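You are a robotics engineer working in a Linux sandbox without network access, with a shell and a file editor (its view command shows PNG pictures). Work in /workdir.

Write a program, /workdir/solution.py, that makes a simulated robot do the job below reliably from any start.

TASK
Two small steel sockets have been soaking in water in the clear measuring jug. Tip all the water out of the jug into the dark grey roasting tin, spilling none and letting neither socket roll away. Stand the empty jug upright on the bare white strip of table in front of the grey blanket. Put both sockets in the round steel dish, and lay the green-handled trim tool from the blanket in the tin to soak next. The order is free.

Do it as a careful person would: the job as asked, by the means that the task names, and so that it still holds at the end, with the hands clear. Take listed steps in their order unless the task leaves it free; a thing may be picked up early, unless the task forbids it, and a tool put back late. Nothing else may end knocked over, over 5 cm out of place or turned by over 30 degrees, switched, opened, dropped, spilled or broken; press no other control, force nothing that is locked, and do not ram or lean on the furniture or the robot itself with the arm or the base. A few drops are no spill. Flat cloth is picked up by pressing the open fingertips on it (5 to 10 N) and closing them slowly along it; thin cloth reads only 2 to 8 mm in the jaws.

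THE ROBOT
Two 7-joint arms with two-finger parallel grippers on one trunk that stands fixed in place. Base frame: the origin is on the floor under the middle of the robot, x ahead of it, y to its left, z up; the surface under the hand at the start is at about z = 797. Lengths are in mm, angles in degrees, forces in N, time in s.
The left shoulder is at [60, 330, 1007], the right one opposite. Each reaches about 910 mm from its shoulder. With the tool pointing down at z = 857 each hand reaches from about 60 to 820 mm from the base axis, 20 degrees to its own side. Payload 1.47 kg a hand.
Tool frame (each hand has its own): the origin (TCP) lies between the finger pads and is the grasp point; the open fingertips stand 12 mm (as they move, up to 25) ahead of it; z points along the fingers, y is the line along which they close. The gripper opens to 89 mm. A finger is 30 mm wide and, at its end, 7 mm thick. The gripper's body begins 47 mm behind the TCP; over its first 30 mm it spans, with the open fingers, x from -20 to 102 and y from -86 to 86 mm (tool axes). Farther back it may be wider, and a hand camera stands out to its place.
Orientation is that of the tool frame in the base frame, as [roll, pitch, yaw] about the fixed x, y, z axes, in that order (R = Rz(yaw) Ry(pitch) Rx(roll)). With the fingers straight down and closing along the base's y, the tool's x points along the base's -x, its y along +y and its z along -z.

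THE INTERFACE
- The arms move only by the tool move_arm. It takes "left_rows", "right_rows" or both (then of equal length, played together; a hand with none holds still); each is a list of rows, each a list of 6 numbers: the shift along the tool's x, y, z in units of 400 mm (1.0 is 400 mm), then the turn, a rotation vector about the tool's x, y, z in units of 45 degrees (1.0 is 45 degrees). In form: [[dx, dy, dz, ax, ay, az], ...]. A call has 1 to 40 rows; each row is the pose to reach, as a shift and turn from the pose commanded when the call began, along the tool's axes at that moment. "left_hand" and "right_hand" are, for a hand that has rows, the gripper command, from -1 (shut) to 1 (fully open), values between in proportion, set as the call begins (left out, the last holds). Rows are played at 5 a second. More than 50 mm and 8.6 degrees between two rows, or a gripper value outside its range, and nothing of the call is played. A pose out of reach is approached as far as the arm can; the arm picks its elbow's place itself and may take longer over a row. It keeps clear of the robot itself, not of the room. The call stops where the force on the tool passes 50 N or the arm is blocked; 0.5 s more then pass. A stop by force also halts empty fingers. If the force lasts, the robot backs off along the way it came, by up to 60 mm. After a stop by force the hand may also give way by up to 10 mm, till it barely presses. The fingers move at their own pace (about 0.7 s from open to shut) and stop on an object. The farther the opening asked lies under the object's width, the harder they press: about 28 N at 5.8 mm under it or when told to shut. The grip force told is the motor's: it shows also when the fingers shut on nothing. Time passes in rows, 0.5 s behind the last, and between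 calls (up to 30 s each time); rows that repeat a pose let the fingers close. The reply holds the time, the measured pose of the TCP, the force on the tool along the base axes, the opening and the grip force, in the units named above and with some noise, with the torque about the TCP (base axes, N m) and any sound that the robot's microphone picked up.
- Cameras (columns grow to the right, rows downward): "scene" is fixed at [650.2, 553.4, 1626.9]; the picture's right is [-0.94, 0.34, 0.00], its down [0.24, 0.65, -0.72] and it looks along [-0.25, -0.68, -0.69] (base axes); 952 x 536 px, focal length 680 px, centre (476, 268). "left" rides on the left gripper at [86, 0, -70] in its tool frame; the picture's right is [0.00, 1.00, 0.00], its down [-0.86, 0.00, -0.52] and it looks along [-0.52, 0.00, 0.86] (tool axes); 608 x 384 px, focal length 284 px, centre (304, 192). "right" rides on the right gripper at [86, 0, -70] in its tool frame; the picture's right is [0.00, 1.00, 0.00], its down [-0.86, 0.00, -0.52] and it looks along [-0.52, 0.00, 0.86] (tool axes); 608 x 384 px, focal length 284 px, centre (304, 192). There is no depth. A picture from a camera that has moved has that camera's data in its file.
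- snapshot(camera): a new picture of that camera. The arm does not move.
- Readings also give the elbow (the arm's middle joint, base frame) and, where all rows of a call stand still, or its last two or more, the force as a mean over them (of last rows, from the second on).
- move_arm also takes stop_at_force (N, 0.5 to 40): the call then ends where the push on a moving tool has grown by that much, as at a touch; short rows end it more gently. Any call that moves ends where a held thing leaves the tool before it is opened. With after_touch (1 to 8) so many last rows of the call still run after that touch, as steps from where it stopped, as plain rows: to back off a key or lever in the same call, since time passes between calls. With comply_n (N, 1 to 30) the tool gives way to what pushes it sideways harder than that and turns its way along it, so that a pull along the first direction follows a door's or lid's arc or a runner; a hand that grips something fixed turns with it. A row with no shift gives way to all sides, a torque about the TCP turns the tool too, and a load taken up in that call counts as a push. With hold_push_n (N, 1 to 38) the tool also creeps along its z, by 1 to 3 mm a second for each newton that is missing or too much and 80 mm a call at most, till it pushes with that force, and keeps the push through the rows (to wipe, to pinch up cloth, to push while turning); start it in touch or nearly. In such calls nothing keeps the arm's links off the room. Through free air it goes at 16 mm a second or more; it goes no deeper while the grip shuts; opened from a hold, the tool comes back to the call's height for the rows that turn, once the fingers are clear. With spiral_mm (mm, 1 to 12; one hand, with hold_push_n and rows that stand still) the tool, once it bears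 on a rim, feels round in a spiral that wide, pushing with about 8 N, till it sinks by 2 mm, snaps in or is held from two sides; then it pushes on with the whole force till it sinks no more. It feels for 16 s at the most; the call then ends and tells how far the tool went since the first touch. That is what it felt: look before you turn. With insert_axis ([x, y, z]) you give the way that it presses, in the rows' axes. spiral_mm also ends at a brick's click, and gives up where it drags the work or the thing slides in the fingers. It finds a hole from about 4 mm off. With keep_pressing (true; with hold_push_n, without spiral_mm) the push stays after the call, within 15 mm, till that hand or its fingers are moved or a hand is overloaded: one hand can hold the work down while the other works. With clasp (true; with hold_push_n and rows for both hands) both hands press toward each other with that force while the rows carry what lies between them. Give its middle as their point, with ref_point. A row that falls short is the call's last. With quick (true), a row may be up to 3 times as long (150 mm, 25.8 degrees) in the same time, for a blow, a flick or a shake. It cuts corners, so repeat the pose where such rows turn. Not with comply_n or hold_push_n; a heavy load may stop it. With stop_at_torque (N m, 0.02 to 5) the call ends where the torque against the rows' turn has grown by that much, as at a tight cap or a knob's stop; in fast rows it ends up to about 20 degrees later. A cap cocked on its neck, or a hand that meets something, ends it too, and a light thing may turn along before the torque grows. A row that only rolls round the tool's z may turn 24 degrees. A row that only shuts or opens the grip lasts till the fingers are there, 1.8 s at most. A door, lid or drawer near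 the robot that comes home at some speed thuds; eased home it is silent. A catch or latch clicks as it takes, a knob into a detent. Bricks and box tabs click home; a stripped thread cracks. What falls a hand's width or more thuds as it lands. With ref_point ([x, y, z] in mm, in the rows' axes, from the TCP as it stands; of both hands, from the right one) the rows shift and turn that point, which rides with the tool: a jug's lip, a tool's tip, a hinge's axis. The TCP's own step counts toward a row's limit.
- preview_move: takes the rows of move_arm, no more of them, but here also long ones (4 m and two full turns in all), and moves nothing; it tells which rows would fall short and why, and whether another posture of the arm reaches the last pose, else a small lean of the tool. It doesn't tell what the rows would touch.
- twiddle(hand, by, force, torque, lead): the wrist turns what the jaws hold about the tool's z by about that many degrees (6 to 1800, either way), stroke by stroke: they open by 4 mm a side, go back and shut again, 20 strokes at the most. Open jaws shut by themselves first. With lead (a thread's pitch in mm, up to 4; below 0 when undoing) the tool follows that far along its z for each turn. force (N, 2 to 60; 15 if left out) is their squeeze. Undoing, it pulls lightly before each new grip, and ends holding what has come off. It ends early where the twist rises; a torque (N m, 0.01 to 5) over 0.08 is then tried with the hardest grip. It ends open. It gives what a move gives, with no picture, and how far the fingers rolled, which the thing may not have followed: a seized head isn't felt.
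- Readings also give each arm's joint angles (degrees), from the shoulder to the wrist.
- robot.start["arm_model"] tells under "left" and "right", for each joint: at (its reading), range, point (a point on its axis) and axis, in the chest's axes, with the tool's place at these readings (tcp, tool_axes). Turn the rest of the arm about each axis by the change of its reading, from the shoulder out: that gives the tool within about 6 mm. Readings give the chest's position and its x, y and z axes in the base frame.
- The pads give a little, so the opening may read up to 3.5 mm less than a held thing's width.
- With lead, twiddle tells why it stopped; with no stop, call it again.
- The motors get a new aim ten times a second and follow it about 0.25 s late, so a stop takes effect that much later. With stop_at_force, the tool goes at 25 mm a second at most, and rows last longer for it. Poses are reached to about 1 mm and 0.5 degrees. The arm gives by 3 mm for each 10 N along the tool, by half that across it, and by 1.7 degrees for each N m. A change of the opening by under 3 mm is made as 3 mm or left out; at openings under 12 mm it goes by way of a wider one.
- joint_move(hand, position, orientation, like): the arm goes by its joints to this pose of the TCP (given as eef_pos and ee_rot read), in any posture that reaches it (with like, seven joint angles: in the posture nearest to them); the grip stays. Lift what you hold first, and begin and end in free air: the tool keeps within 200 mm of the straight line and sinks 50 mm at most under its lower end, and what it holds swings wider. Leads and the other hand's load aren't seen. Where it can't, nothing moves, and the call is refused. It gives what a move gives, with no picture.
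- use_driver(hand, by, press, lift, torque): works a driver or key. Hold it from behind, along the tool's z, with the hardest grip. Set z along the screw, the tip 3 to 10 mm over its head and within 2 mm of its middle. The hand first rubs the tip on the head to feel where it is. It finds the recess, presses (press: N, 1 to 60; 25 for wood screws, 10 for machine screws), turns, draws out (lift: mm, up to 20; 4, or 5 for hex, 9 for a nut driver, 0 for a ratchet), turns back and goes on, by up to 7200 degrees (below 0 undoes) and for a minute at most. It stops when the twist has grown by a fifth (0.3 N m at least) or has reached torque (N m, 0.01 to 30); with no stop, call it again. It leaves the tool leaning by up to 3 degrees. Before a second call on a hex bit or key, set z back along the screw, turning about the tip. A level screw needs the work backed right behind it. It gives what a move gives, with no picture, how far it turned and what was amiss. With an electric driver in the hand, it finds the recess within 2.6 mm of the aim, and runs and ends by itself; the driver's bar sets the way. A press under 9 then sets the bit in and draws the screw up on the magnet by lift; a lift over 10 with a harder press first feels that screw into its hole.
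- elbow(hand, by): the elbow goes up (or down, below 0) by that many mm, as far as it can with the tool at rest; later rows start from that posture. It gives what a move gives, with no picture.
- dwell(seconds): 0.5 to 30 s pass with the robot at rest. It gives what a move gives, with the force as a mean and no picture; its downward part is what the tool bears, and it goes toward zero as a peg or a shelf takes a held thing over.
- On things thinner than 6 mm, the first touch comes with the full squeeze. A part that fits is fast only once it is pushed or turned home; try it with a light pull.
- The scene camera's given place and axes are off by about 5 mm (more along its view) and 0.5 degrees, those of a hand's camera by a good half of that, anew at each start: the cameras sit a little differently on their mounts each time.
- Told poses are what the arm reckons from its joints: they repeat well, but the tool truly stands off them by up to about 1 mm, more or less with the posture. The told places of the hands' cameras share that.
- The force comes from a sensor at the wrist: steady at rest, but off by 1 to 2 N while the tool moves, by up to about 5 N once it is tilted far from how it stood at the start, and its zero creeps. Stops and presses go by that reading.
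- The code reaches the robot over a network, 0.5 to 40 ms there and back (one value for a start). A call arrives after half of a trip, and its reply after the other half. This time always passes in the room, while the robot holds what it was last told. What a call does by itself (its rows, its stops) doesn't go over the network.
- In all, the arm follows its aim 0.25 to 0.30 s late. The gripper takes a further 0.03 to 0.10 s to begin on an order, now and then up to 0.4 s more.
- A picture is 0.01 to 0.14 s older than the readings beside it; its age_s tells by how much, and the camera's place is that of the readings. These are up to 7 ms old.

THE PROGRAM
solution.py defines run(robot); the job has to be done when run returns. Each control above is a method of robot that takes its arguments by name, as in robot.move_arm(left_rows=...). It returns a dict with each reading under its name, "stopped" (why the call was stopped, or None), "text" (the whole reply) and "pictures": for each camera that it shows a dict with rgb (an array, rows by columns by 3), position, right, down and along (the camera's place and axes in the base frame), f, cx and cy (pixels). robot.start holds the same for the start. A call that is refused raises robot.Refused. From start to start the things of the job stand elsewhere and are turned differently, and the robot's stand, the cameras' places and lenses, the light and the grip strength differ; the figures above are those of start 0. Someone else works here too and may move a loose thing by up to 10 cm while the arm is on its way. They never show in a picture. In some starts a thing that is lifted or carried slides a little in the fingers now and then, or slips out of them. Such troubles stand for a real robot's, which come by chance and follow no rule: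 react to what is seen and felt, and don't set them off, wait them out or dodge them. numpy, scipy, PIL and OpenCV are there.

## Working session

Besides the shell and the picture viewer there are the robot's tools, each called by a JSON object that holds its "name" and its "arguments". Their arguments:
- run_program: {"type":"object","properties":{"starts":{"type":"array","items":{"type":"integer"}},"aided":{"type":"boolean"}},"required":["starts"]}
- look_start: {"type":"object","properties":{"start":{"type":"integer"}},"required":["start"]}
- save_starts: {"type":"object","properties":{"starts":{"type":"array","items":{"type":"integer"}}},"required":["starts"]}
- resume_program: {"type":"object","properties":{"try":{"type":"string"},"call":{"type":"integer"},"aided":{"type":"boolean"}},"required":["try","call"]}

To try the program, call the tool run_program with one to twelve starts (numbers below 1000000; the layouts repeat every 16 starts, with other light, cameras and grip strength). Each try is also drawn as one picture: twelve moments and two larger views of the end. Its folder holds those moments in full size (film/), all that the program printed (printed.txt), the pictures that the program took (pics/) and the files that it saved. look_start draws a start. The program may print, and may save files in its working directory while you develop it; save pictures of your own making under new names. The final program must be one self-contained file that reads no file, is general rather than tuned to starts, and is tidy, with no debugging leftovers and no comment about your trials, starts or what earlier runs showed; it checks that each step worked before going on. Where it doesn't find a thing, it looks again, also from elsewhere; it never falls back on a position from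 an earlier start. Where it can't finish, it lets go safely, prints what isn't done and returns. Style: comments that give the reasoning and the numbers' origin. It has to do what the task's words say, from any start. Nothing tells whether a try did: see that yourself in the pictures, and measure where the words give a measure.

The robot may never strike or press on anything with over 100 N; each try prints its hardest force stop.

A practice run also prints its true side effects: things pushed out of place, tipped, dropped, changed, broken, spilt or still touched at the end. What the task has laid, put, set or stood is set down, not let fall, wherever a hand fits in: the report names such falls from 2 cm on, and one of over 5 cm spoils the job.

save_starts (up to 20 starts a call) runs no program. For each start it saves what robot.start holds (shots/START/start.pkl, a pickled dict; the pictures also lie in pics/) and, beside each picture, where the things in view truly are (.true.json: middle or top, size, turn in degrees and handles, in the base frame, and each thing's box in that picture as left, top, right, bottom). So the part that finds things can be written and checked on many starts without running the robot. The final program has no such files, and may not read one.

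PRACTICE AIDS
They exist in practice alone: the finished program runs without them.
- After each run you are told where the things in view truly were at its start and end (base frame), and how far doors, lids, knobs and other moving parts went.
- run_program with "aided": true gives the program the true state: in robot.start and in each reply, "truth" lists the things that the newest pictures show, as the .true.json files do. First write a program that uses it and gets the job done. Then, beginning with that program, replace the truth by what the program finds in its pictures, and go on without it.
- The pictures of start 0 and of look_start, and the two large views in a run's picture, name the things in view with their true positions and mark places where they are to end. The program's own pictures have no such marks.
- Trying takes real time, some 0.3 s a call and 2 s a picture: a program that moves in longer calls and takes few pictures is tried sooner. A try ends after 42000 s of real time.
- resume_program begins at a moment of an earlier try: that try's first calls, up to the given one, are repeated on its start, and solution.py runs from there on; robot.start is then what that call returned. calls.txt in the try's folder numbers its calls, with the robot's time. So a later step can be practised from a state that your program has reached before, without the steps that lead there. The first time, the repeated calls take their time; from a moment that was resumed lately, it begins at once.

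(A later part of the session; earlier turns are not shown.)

```bash
cd /workdir; cp dev/full.py solution.py; for s in 176 177 178 180 181 182 191; do echo $s $(stat -c %y runs/014_start$s/log.txt | cut -c6-19); done; grep -n "" runs/014_start177/log.txt | sed -n 62,235p | grep -v "fit tin\|> " | cut -c1-150 | sed 's/ cpu[0-9]*//; s/move_arm right/mv/; s/stopped in row//; s/(right hand): the//'
```

```text
176 01-01 00:50:19
177 01-01 04:20:16
178 01-01 00:29:20
180 01-01 00:32:12
181 01-01 00:55:28
182 01-01 00:50:27
191 01-01 01:13:21
62:[133s] pic 12 close_look-next_socket right tcp [ 320.8 -333.6  968.3]
63:[137s]    mv [ 294.4 -266.8  955.7] w 88.8 F [-0.1  0.1  0.1] 
64:[137s] pic 13 close_look-next_socket right tcp [ 294.4 -266.8  955.7]
65:[137s]    sockets close_look [([357.0, -283.0, 813.0], 0.61), ([329.0, -251.0, 813.0], 0.53)] max 0.61
66:[140s]    mv [ 356.3 -282.5  886.6] w 54.0 F [ 0.1 -0.1  0. ] 
67:[140s] pic 14 socket_step right tcp [ 356.3 -282.5  886.6]
70:[140s]    sockets socket_step [([359.0, -283.0, 813.0], 0.7)] max 0.71
72:[146s]    mv [ 357.3 -283.   827.4] w 28.0 F [ 0.1 -0.4  0. ] 
74:[152s]    mv [601.7 -10.  914.8] w 0.0 F [ 0.4 -0.1 -0.2]  18  held thing left the tool; the comma
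75:[152s] !! At 152 s:  18  held thing left the tool; the commanded pose is now the measured one
78:[157s]    mv [480.4 -50.2 979.2] w 88.8 F [-0.2 -0.2  0.3] 
79:[157s] pic 15 find-socket_step right tcp [480.4 -50.2 979.2]
80:[157s]    fit dish 130 [588.4 -19.1   0. ] 0.75
81:[157s]    sockets socket_step [([628.0, 7.0, 824.0], 0.68), ([616.0, -15.0, 824.0], 0.65)] max 0.80
82:[161s]    mv [ 302.5 -289.9 1037.5] w 88.8 F [ 0.   0.  -0.4] 
83:[161s] pic 16 find-next_socket right tcp [ 302.5 -289.9 1037.5]
85:[163s]    mv [ 305.6 -245.1  963.5] w 88.8 F [0.2 0.3 0. ] 
86:[163s] pic 17 close_look-next_socket right tcp [ 305.6 -245.1  963.5]
87:[166s]    mv [ 320.5 -333.9  966.6] w 88.8 F [-0.3 -0.3 -0.2] 
88:[166s] pic 18 close_look-next_socket right tcp [ 320.5 -333.9  966.6]
89:[169s]    mv [ 295.1 -267.   956. ] w 88.8 F [0.1 0.1 0. ] 
90:[169s] pic 19 close_look-next_socket right tcp [ 295.1 -267.   956. ]
91:[169s]    sockets close_look [([329.0, -251.0, 813.0], 0.54)] max 0.54
92:[174s]    mv [ 328.9 -250.4  887.1] w 53.6 F [ 0.2 -0.3 -0.1] 
93:[174s] pic 20 socket_step right tcp [ 328.9 -250.4  887.1]
96:[174s]    sockets socket_step [([331.0, -251.0, 813.0], 0.65)] max 0.65
98:[180s]    mv [ 328.7 -250.5  827.6] w 26.0 F [ 0.1 -0.2  0.2] 
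100:[187s] pic 21 bring-socket_step right tcp [602.5 -11.  914.1]
101:[187s]    fit dish 5 [589.7 -19.1   0. ] 0.62
102:[187s]    fit dish 120 [589.7 -19.1   0. ] 0.62
104:[192s]    mv [602.5 -10.5 840.4] w 26.0 F [ 0.  -0.2  0.2]  20  force on the tool changed by as m
105:[194s]    mv [602.5 -10.6 840.4] w 40.0 F [-0.2 -0.4 -0.1] 
107:[200s]    mv [480.8 -49.9 978.5] w 88.4 F [-0.5 -0.4  0. ] 
108:[200s] pic 22 find-socket_step right tcp [480.8 -49.9 978.5]
109:[200s]    fit dish 130 [588.8 -19.1   0. ] 0.75
110:[200s]    sockets socket_step [([629.0, -1.0, 824.0], 0.79), ([605.0, -9.0, 824.0], 0.68)] max 0.79
111:[204s]    mv [ 303.6 -290.4 1036.4] w 88.4 F [-0.1 -0.1 -0.4] 
112:[204s] pic 23 find-next_socket right tcp [ 303.6 -290.4 1036.4]
114:[206s]    mv [ 305.4 -245.3  963.5] w 88.4 F [-0.3  0.1 -0.3] 
115:[206s] pic 24 close_look-next_socket right tcp [ 305.4 -245.3  963.5]
116:[209s]    mv [ 320.9 -333.1  967.3] w 88.4 F [-0.3  0.1  0.2] 
117:[209s] pic 25 close_look-next_socket right tcp [ 320.9 -333.1  967.3]
118:[212s]    mv [ 295.1 -266.9  955.3] w 88.4 F [-0.1  0.1 -0.2] 
119:[212s] pic 26 close_look-next_socket right tcp [ 295.1 -266.9  955.3]
120:[212s]    sockets close_look [] max 0.26
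121:[217s]    mv [583.9 -31.5 974.1] w 88.4 F [-0.2  0.   0.2] 
122:[217s] pic 27 close_look-next_socket right tcp [583.9 -31.5 974.1]
123:[220s]    mv [494.6 -31.5 948.7] w 88.4 F [-0.1 -0.2 -0.2] 
124:[220s] pic 28 close_look-next_socket right tcp [494.6 -31.5 948.7]
125:[225s]    joint_move right [ 537.9   -6.3 1047. ] w 88.4 F [-0.6 -0.4 -0.2] 
126:[226s]    mv [536.9  -7.1 958.7] w 88.4 F [-0.1  0.  -0.3] 
127:[226s] pic 29 close_look-next_socket right tcp [536.9  -7.1 958.7]
128:[226s]    sockets close_look [([631.0, -3.0, 826.0], 0.66), ([601.0, -11.0, 826.0], 0.52)] max 0.67
129:[231s]    joint_move right [ 631.2   -3.4 1047.1] w 88.4 F [ 0.  -0.4  0.2] 
130:[233s]    mv [630.2  -3.5 899. ] w 53.6 F [ 0.3  0.  -0.4] 
131:[233s] pic 30 socket_step right tcp [630.2  -3.5 899. ]
132:[233s]    sockets socket_step [([631.0, -3.0, 826.0], 0.74)] max 0.74
134:[237s]    mv [630.2  -4.2 857. ] w 53.2 F [-1.2 -1.7  0.6]  15  force on the tool changed by as m
135:[238s]    mv [630.7  -3.3 857.1] w 53.6 F [-0.7 -1.5  1.7] 
136:[239s] !! At 239 s: the fingers met something on the way down
139:[245s]    joint_move right [ 480.8  -50.4 1046.9] w 53.6 F [-0.1 -0.2 -0.4] 
140:[246s]    mv [480.9 -50.6 978.8] w 88.4 F [-0.5 -0.1 -0.2] 
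141:[246s] pic 31 find-socket_step right tcp [480.9 -50.6 978.8]
142:[246s]    fit dish 130 [589.4 -16.9   0. ] 0.75
143:[246s]    sockets socket_step [([629.0, -1.0, 824.0], 0.82), ([605.0, -9.0, 824.0], 0.68)] max 0.82
144:[250s]    mv [ 302.7 -289.9 1037.4] w 88.4 F [-0.3 -0.3 -0.2] 
145:[250s] pic 32 find-next_socket right tcp [ 302.7 -289.9 1037.4]
147:[253s]    mv [ 305.3 -244.4  963.4] w 88.4 F [-0.1  0.2 -0.1] 
148:[253s] pic 33 close_look-next_socket right tcp [ 305.3 -244.4  963.4]
149:[256s]    mv [ 321.3 -333.8  967.9] w 88.4 F [ 0.  -0.3 -0.1] 
150:[256s] pic 34 close_look-next_socket right tcp [ 321.3 -333.8  967.9]
151:[259s]    mv [ 294.4 -267.3  955.2] w 88.4 F [-0.3  0.1 -0.2] 
152:[259s] pic 35 close_look-next_socket right tcp [ 294.4 -267.3  955.2]
153:[259s]    sockets close_look [] max 0.26
154:[264s]    mv [586.7 -30.5 973.9] w 88.4 F [ 0.4 -0.8 -0.5] 
155:[264s] pic 36 close_look-next_socket right tcp [586.7 -30.5 973.9]
156:[267s]    mv [495.1 -28.8 948.7] w 88.4 F [-0.6 -0.1 -0.1] 
157:[267s] pic 37 close_look-next_socket right tcp [495.1 -28.8 948.7]
158:[270s]    mv [538.1  -4.7 958.4] w 88.4 F [-0.4  0.  -0.4] 
159:[270s] pic 38 close_look-next_socket right tcp [538.1  -4.7 958.4]
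160:[270s]    sockets close_look [([631.0, -1.0, 826.0], 0.67), ([601.0, -9.0, 826.0], 0.53)] max 0.67
161:[278s]    joint_move right [631.4  -1.  997. ] w 88.4 F [ 0.2  0.2 -0.1] 
162:[279s]    mv [631.7  -1.3 899.7] w 53.6 F [ 0.1 -0.5 -0.2] 
163:[279s] pic 39 socket_step right tcp [631.7  -1.3 899.7]
164:[279s]    sockets socket_step [([627.0, -7.0, 826.0], 0.81)] max 0.81
166:[284s]    mv [630.1  -0.9 843.2] w 53.6 F [-2.  -1.7  2. ]  18  force on the tool changed by as m
167:[286s]    mv [630.7  -0.7 844.6] w 28.0 F [-0.3 -0.4  0.1] 
168:[288s]    mv [630.6  -0.2 912.3] w 0.0 F [ 0.1 -0.2 -0.5]  6  held thing left the tool; the comma
169:[288s] !! At 288 s:  6  held thing left the tool; the commanded pose is now the measured one
172:[296s]    joint_move right [ 481.8  -48.  1046.9] w 0.0 F [ 0.  -0.4 -0.4] 
173:[297s]    mv [481.  -48.3 978.8] w 88.8 F [-0.4 -0.1  0. ] 
174:[297s] pic 40 find-socket_step right tcp [481.  -48.3 978.8]
175:[297s]    fit dish 130 [586.6 -10.6   0. ] 0.75
176:[297s]    sockets socket_step [([631.0, -3.0, 824.0], 0.82), ([605.0, -3.0, 824.0], 0.68)] max 0.83
177:[301s]    mv [ 302.7 -289.7 1036.7] w 88.8 F [-0.3 -0.4  0. ] 
178:[301s] pic 41 find-next_socket right tcp [ 302.7 -289.7 1036.7]
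180:[303s]    mv [ 305.2 -245.   963.6] w 88.8 F [ 0.  -0.1  0. ] 
181:[303s] pic 42 close_look-next_socket right tcp [ 305.2 -245.   963.6]
182:[306s]    mv [ 321.4 -333.8  967.6] w 88.8 F [-0.3 -0.3 -0.2] 
183:[306s] pic 43 close_look-next_socket right tcp [ 321.4 -333.8  967.6]
184:[310s]    mv [ 295.2 -267.8  956. ] w 88.8 F [-0.5 -0.2  0.3] 
185:[310s] pic 44 close_look-next_socket right tcp [ 295.2 -267.8  956. ]
186:[310s]    sockets close_look [] max 0.24
187:[314s]    mv [583.2 -24.5 975.5] w 88.8 F [-0.6 -0.4 -0.3] 
188:[314s] pic 45 close_look-next_socket right tcp [583.2 -24.5 975.5]
189:[318s]    mv [492.9 -22.4 948.8] w 88.8 F [-0.4 -0.1 -0.2] 
190:[318s] pic 46 close_look-next_socket right tcp [492.9 -22.4 948.8]
191:[321s]    mv [536.4   1.1 958.7] w 88.8 F [-0.4 -0.2 -0.3] 
192:[321s] pic 47 close_look-next_socket right tcp [536.4   1.1 958.7]
193:[321s]    sockets close_look [([637.0, -7.0, 826.0], 0.68), ([613.0, 1.0, 826.0], 0.62)] max 0.72
194:[329s]    mv [636.6  -6.7 900.3] w 53.6 F [-0.4  0.1 -0.4] 
195:[329s] pic 48 socket_step right tcp [636.6  -6.7 900.3]
196:[329s]    sockets socket_step [([631.0, -3.0, 826.0], 0.8)] max 0.80
198:[332s]    mv [638.1  -6.2 863.1] w 53.6 F [-1.1 -0.7  2.4]  15  force on the tool changed by as m
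199:[334s]    mv [637.8  -6.3 863.5] w 54.0 F [-1.  -0.5  3.1] 
200:[335s] !! At 335 s: the fingers met something on the way down
203:[343s]    joint_move right [ 479.   -42.  1046.4] w 53.6 F [-0.5  0.1 -0.2] 
204:[344s]    mv [478.2 -42.1 979.9] w 88.8 F [-0.5  0.1  0. ] 
205:[344s] pic 49 find-socket_step right tcp [478.2 -42.1 979.9]
206:[344s]    fit dish 130 [586.9 -10.6   0. ] 0.76
207:[344s]    sockets socket_step [([631.0, -1.0, 824.0], 0.82), ([605.0, -3.0, 824.0], 0.68)] max 0.82
208:[348s]    mv [ 303.  -290.6 1036.8] w 88.8 F [-0.3  0.1 -0.1] 
209:[348s] pic 50 find-next_socket right tcp [ 303.  -290.6 1036.8]
211:[351s]    mv [ 305.9 -244.8  963.7] w 88.8 F [-0.1  0.  -0.5] 
212:[351s] pic 51 close_look-next_socket right tcp [ 305.9 -244.8  963.7]
213:[354s]    mv [ 320.7 -333.8  967.8] w 88.8 F [-0.1 -0.4  0. ] 
214:[354s] pic 52 close_look-next_socket right tcp [ 320.7 -333.8  967.8]
215:[357s]    mv [ 295.3 -267.1  955.7] w 88.8 F [ 0.   0.4 -0.3] 
216:[357s] pic 53 close_look-next_socket right tcp [ 295.3 -267.1  955.7]
217:[357s]    sockets close_look [] max 0.24
218:[362s]    mv [583.8 -25.1 975.4] w 88.8 F [-0.1 -0.1 -0.2] 
219:[362s] pic 54 close_look-next_socket right tcp [583.8 -25.1 975.4]
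220:[365s]    mv [494.  -21.8 949.2] w 88.8 F [ 0.  -0.1 -0.3] 
221:[365s] pic 55 close_look-next_socket right tcp [494.  -21.8 949.2]
222:[368s]    mv [536.5   1.2 959.4] w 88.8 F [-0.6 -0.2 -0.5] 
223:[368s] pic 56 close_look-next_socket right tcp [536.5   1.2 959.4]
224:[368s]    sockets close_look [([637.0, -1.0, 826.0], 0.7), ([611.0, -1.0, 826.0], 0.59)] max 0.74
225:[374s]    joint_move right [636.9  -0.9 996.3] w 88.8 F [ 0.1 -0.2 -0.5] 
226:[375s]    mv [637.8   0.7 984.6] w 44.4 F [-0.1 -0.2 -0.8] 
227:[375s] !! At 375 s: the right hand fell short of its aim
230:[378s] !! At 378 s: the right hand fell short of its aim
233:[381s]    joint_move right [ 478.6  -41.8 1047. ] w 44.4 F [-0.8 -0.3  0. ] 
234:[382s]    mv [479.  -42.5 978.2] w 88.8 F [-0.8 -0.3 -0.1] 
235:[382s] pic 57 find-socket_step right tcp [479.  -42.5 978.2]
```

```bash
cd /workdir; wc -l dev/p*.py; cat dev/p1_base.py
```

```text
  338 dev/p1_base.py
  145 dev/p2_view.py
  148 dev/p3_find.py
  467 dev/p4_job.py
 1098 total
"""Empty the jug into the tin, stand it on the strip, move the sockets to the dish, lay the trim tool in the tin.

Lengths are in mm and angles in degrees, in the robot's base frame unless a comment says otherwise.
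A pose is a pair (position, rotation matrix). The place of a thing on the table is (x, y, heading).
"""
from itertools import groupby

import cv2
import numpy as np
from scipy import ndimage
from scipy.optimize import minimize
from scipy.spatial.transform import Rotation

X, Y, Z = np.eye(3)
TABLE = 797.0                 # height of the table top, from the robot's data sheet
OPEN = 89.0                   # the gripper's full opening
LOW = TABLE + 105             # TCP height at which the fingertips pass 30 mm over the tin and the dish
TRAVEL = TABLE + 200          # TCP height at which the fingertips pass 30 mm over the jug, the tallest thing in reach


class Trouble(Exception):
    """A step did not work out; the text says what was seen or felt."""


class Missing(Trouble):
    """A thing was not found, although it was looked for from several places."""


# ---------------------------------------------------------------------------------------------- geometry

def unit(v):
    return np.asarray(v, float) / np.linalg.norm(v)


def turn(axis, degrees):
    return Rotation.from_rotvec(unit(axis) * np.radians(degrees)).as_matrix()


def heading(degrees):
    return np.array([np.cos(np.radians(degrees)), np.sin(np.radians(degrees)), 0.0])


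def bearing(v):
    return np.degrees(np.arctan2(v[1], v[0]))


def wrap(degrees, period=360):
    return (degrees + period / 2) % period - period / 2


def at(place, z):
    return np.array([place[0], place[1], z], float)


def gap(a, b):
    """Distance in plan view; either may be a table of points."""
    return np.linalg.norm(np.asarray(a)[..., :2] - np.asarray(b)[..., :2], axis=-1)


def angle_between(a, b):
    return np.degrees(Rotation.from_matrix(a.T @ b).magnitude())


def hand_down(side, lean=0):
    """Fingers down, with the tool's x (where its camera rides) toward this heading. Leaning them that way adds reach."""
    x, y = heading(side), heading(side - 90)
    return turn(y, lean) @ np.column_stack([x, y, -Z])


def raised(pose, by):
    return pose[0] + Z * by, pose[1]


def route(poses, step=35.0, degrees=7.0):
    """Poses along straight lines through the given ones (without the first), close enough to be played as rows."""
    out = []
    for (p0, r0), (p1, r1) in zip(poses, poses[1:]):
        spin = Rotation.from_matrix(r0.T @ r1).as_rotvec()
        n = int(np.ceil(max(np.linalg.norm(p1 - p0) / step, np.degrees(np.linalg.norm(spin)) / degrees, 1e-3)))
        out += [(p0 + (p1 - p0) * k / n, r0 @ Rotation.from_rotvec(spin * k / n).as_matrix()) for k in range(1, n + 1)]
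    return out


def box_distance(u, v, half, corner):
    """Signed distance to a rectangle with round corners, below zero inside."""
    du, dv = np.abs(u) - half[0] + corner, np.abs(v) - half[1] + corner
    return np.hypot(np.maximum(du, 0), np.maximum(dv, 0)) + np.minimum(np.maximum(du, dv), 0) - corner


def local(place, points):
    """Plan coordinates of points along and across a thing's heading."""
    d = np.asarray(points)[..., :2] - np.asarray(place)[:2]
    return d @ heading(place[2])[:2], d @ heading(place[2] + 90)[:2]


def beside(place, along, across, z):
    return at(place, z) + along * heading(place[2]) + across * heading(place[2] + 90)


# ---------------------------------------------------------------------------------------------- the arms

class Kinematics:
    """One arm's model. The controller follows rows with the least joint motion, so least-squares steps foretell
    its postures. All methods work on a stack of postures at once."""

    def __init__(self, start, hand, standing):
        model = start["arm_model"][hand]
        axes, origin = np.array(start["chest axes"]).T, np.array(start["chest position"])
        self.zero = np.array(model["at"])
        self.low, self.high = np.array(model["range"]).T
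        self.points = np.array(model["point"]) @ axes.T + origin
        self.axes = np.array([unit(axes @ a) for a in model["axis"]])
        self.cross = [np.cross(np.eye(3), a) for a in self.axes]
        self.tcp = axes @ model["tcp"] + origin
        self.tool = Rotation.from_matrix(axes @ np.array(model["tool_axes"]).T).as_matrix()
        self.shoulder = self.points[0]
        self.standing = standing

    def forward(self, q):
        """TCP, tool axes, and a point and the direction of each joint's axis."""
        rot, shift = np.tile(np.eye(3), (len(q), 1, 1)), np.zeros((len(q), 3))
        points, axes = np.empty((2, len(q), 7, 3))
        a = np.radians(q - self.zero)[:, :, None, None]
        for i, k in enumerate(self.cross):
            points[:, i], axes[:, i] = rot @ self.points[i] + shift, rot @ self.axes[i]
            rot = rot @ (np.eye(3) + np.sin(a[:, i]) * k + (1 - np.cos(a[:, i])) * (k @ k))
            shift = points[:, i] - rot @ self.points[i]
        return rot @ self.tcp + shift, rot @ self.tool, points, axes

    def solve(self, q, pose, steps):
        """Postures moved toward the pose, and the error left (mm; a radian counts as the hand's length, 250 mm)."""
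        for _ in range(steps):
            tcp, tool, points, axes = self.forward(q)
            spin = Rotation.from_matrix(pose[1] @ tool.transpose(0, 2, 1)).as_rotvec()
            error = np.hstack([(pose[0] - tcp) / 250, spin])
            jt = np.concatenate([np.cross(axes, tcp[:, None] - points) / 250, axes], 2)
            dq = np.degrees(jt @ np.linalg.solve(jt.transpose(0, 2, 1) @ jt + 1e-3 * np.eye(6), error[..., None]))[..., 0]
            q = np.clip(q + dq * 25 / np.maximum(np.abs(dq).max(1, keepdims=True), 25), self.low, self.high)
        return q, 250 * np.linalg.norm(error, axis=1)

    def room(self, q):
        """The least room a posture leaves: degrees to a joint's end or a straight elbow, mm to the table, the
        arms' bases, the mast and what stands on the table. Balls of the links' measured thickness stand for the arm."""
        tcp, tool, points, _ = self.forward(q)
        room = np.minimum(np.minimum(q - self.low, self.high - q).min(1), q[:, 3] - 22)
        elbow, wrist, back = points[:, 3], points[:, 4], -tool[:, :, 2]
        balls = np.stack([elbow, (elbow + wrist) / 2, wrist, tcp + 250 * back, tcp + 170 * back], 1)
        radius = np.array([70, 60, 56, 45, 45])
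        room = np.minimum(room, (balls[..., 2] - radius - TABLE).min(1))
        x, y, z = self.shoulder
        for post, top, thick, first in (((x, y), z + 50, 70, 2), ((x, -y), z + 300, 110, 0), ((-118, 0), 3000, 30, 0)):
            d = np.hypot(gap(balls, post), np.maximum(balls[..., 2] - top, 0))
            room = np.minimum(room, (d - radius - thick)[:, first:].min(1))
        for thing, place in self.standing.items():
            d = np.hypot(np.maximum(thing.distance(place, balls), 0), np.maximum(balls[..., 2] - TABLE - thing.height, 0))
            room = np.minimum(room, (d - radius + 10).min(1))      # the balls are 10 mm fatter than the links
        return room

    def follow(self, q, poses):
        """The least room on the way through the poses; far below zero where the arm can't follow."""
        least = np.full(len(q), 99.0)
        for pose in poses:
            new, error = self.solve(q, pose, 4)
            # A joint that has to jump between two rows is passing a singular posture.
            least = np.minimum(least, np.minimum(self.room(new), 60 - 2 * np.abs(new - q).max(1)))
            least[error > 2] = -99
            q = new
            if least.max() < -50:
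                break
        return least

    def postures(self, pose):
        """Postures at this pose with the arm leaning toward it, the elbow swung to either side by various amounts."""
        toward = self.axes[0, 2] * bearing(pose[0] - self.shoulder)
        seeds = [[toward - 0.7 * swing, lean, swing, 90, 0, 70, roll]
                 for swing in range(-90, 91, 15) for lean in (15, 45) for roll in (-110, 0, 110)]
        q, error = self.solve(np.clip(seeds, self.low, self.high), pose, 30)
        return q[(error < 1) & (q[:, 5] > 0)]


class Arm:
    """Moves one hand and keeps its newest readings."""
    ROOM = 4          # a way with less room than this (mm or degrees) is not taken
    AMPLE = 15        # with this much there is no reason to look for a better posture

    def __init__(self, rig, hand):
        self.rig, self.hand = rig, hand
        self.kin = Kinematics(rig.robot.start, hand, rig.places)
        self.mount = Mount()
        self.mount.correct(rig.robot.start["pictures"][hand], self.pose, self.width)
        self.side = 1 if hand == "left" else -1
        self.parked = False

    def reading(self, name):
        return np.array(self.rig.last[f"{self.hand}_{name}"], float)

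    @property
    def pose(self):
        return self.reading("eef_pos"), Rotation.from_euler("xyz", self.reading("ee_rot"), degrees=True).as_matrix()

    @property
    def width(self):
        return float(self.reading("width"))

    def play(self, poses, opening=None, **options):
        """Plays the poses as rows, five a second. Returns why the robot stopped, or None."""
        if opening is not None:
            options[f"{self.hand}_hand"] = float(np.clip(2 * opening / OPEN - 1, -1, 1))
        for i in range(0, len(poses), 40):
            p0, r0 = self.pose
            rows = [[*(r0.T @ (p - p0) / 400).tolist(), *(Rotation.from_matrix(r0.T @ r).as_rotvec(degrees=True) / 45).tolist()]
                    for p, r in poses[i:i + 40]]
            stopped = self.rig.call("move_arm", **{f"{self.hand}_rows": rows}, **options)["stopped"]
            if stopped:
                return stopped
        return None

    def move(self, *poses, step=35.0, degrees=7.0, opening=None):
        """Goes through the poses in free air and checks that it got there. The last row is repeated to settle."""
        stopped = self.play(route([self.pose, *poses], step, degrees) + [poses[-1]], opening)
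        if stopped:
            raise Trouble(stopped)
        if np.linalg.norm(self.pose[0] - poses[-1][0]) > 8 or angle_between(self.pose[1], poses[-1][1]) > 4:
            raise Trouble(f"the {self.hand} hand fell short of its aim")

    def feel(self, pose, force, step=4.0):
        """Creeps toward the pose. Returns whether it met something on the way."""
        return bool(self.play(route([self.pose, pose], step), stop_at_force=force))

    def grip(self, opening):
        self.play([self.pose] * 4, opening)
        return self.width

    def weight(self):
        """The upward force on the tool, as a mean at rest."""
        self.rig.call("dwell", seconds=0.8)
        return self.reading("contact_force")[2]

    def room_from_here(self, poses):
        return self.kin.follow(self.reading("joint angles")[None], route([self.pose, *poses], 40, 10))[0]

    def best_posture(self, poses):
        """The posture at the first pose that leaves most room along all of them: (room, joint angles)."""
        q = self.kin.postures(poses[0])
        if not len(q):
            return -99, None
        room = np.minimum(self.kin.follow(q, route(poses, 40, 10)), self.kin.room(q))
        # Among postures with ample room, the one with the elbow most nearly on top keeps furthest from the table.
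        best = np.argmax(np.minimum(room, self.AMPLE + 10) - 0.05 * np.abs(q[:, 2]))
        return room[best], q[best]

    def rise(self, height=TRAVEL):
        """Goes up to this height, drawing in toward the shoulder where the arm is too stretched for that."""
        p, r = self.pose
        if p[2] < height - 2:
            inward = unit(at(self.kin.shoulder - p, 0))
            ways = [[(at(p, max(p[2], LOW)), r), (at(p + inward * by, height), r)] for by in (0, 40, 80, 120, -40)]
            self.move(*max(ways, key=lambda way: min(self.room_from_here(way), self.ROOM)))

    def go(self, pose, then=(), opening=None):
        """Brings the empty hand to the pose over the things on the table, in a posture fit for the poses after it."""
        self.rig.clear_for(self)
        p, r = self.pose
        way = [pose]
        if gap(p, pose[0]) > 30 or angle_between(r, pose[1]) > 15:
            self.rise()
            way = [raised(pose, max(TRAVEL - pose[0][2], 0)), pose]
        room = self.room_from_here([*way, *then])
        if room < (self.AMPLE if then else self.ROOM + 2):
            best, q = self.best_posture([*way, *then])
            if max(best, room) < self.ROOM:
                raise Trouble(f"the {self.hand} arm has no room for the way ahead")
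            if best > room + 5 or room < self.ROOM:
                self.rise(TRAVEL + 50)
                self.swing(way[0], q)
        self.move(*way, opening=opening)

    def swing(self, pose, q):
        """Changes posture by the joints. The tool may dip 50 mm on the way, so both ends lie that much over TRAVEL."""
        high = raised(pose, max(TRAVEL + 50 - pose[0][2], 0))
        q, error = self.kin.solve(q[None], high, 20)
        if error[0] > 1:
            q, high = self.kin.solve(q, pose, 20)[0], pose
        reply = self.rig.call("joint_move", hand=self.hand, position=high[0].tolist(), like=q[0].tolist(),
                              orientation=Rotation.from_matrix(high[1]).as_euler("xyz", degrees=True).tolist())
        if reply["stopped"]:
            raise Trouble(reply["stopped"])

    def park(self):
        """Draws the hand up and out to its own side, beyond the other arm's reach."""
        if not self.parked:
            self.rise()
            pose = at(self.kin.shoulder + [230, 260 * self.side, 0], TRAVEL + 50), hand_down(0)
            level = pose[0], hand_down(bearing(self.pose[1][:, 0]))
            if self.room_from_here([level]) > self.ROOM:
                self.move(level)
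            else:
                self.rise(TRAVEL + 50)
                self.swing(pose, self.best_posture([pose])[1])
            self.parked = True

    def picture(self):
        return self.mount.correct(self.rig.call("snapshot", camera=self.hand)["pictures"][self.hand], self.pose, self.width)


class Rig:
    """The robot with its two arms, of which only one is over the table at a time."""

    def __init__(self, robot):
        self.robot, self.last = robot, robot.start
        self.places = {}                # where each thing on the table was last seen
        self.right, self.left = Arm(self, "right"), Arm(self, "left")

    def call(self, name, **arguments):
        try:
            self.last = {**self.last, **getattr(self.robot, name)(**arguments)}
        except self.robot.Refused as refusal:
            raise Trouble(f"{name} was refused: {refusal}") from None
        return self.last

    def clear_for(self, arm):
        (self.left if arm is self.right else self.right).park()
        arm.parked = False

    def choose(self, ways, arms):
        """The first arm and way (a list of poses) with ample room, else the pair with the most."""
        best = -np.inf, None, None
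        for arm in arms:
            for way in ways(arm):
                room = arm.best_posture(way)[0]
                if room > Arm.AMPLE - 4:
                    return arm, way
                best = max(best, (room, arm, way), key=lambda option: option[0])
        if best[0] < Arm.ROOM:
            raise Trouble("no arm has room for the way ahead")
        return best[1:]
```

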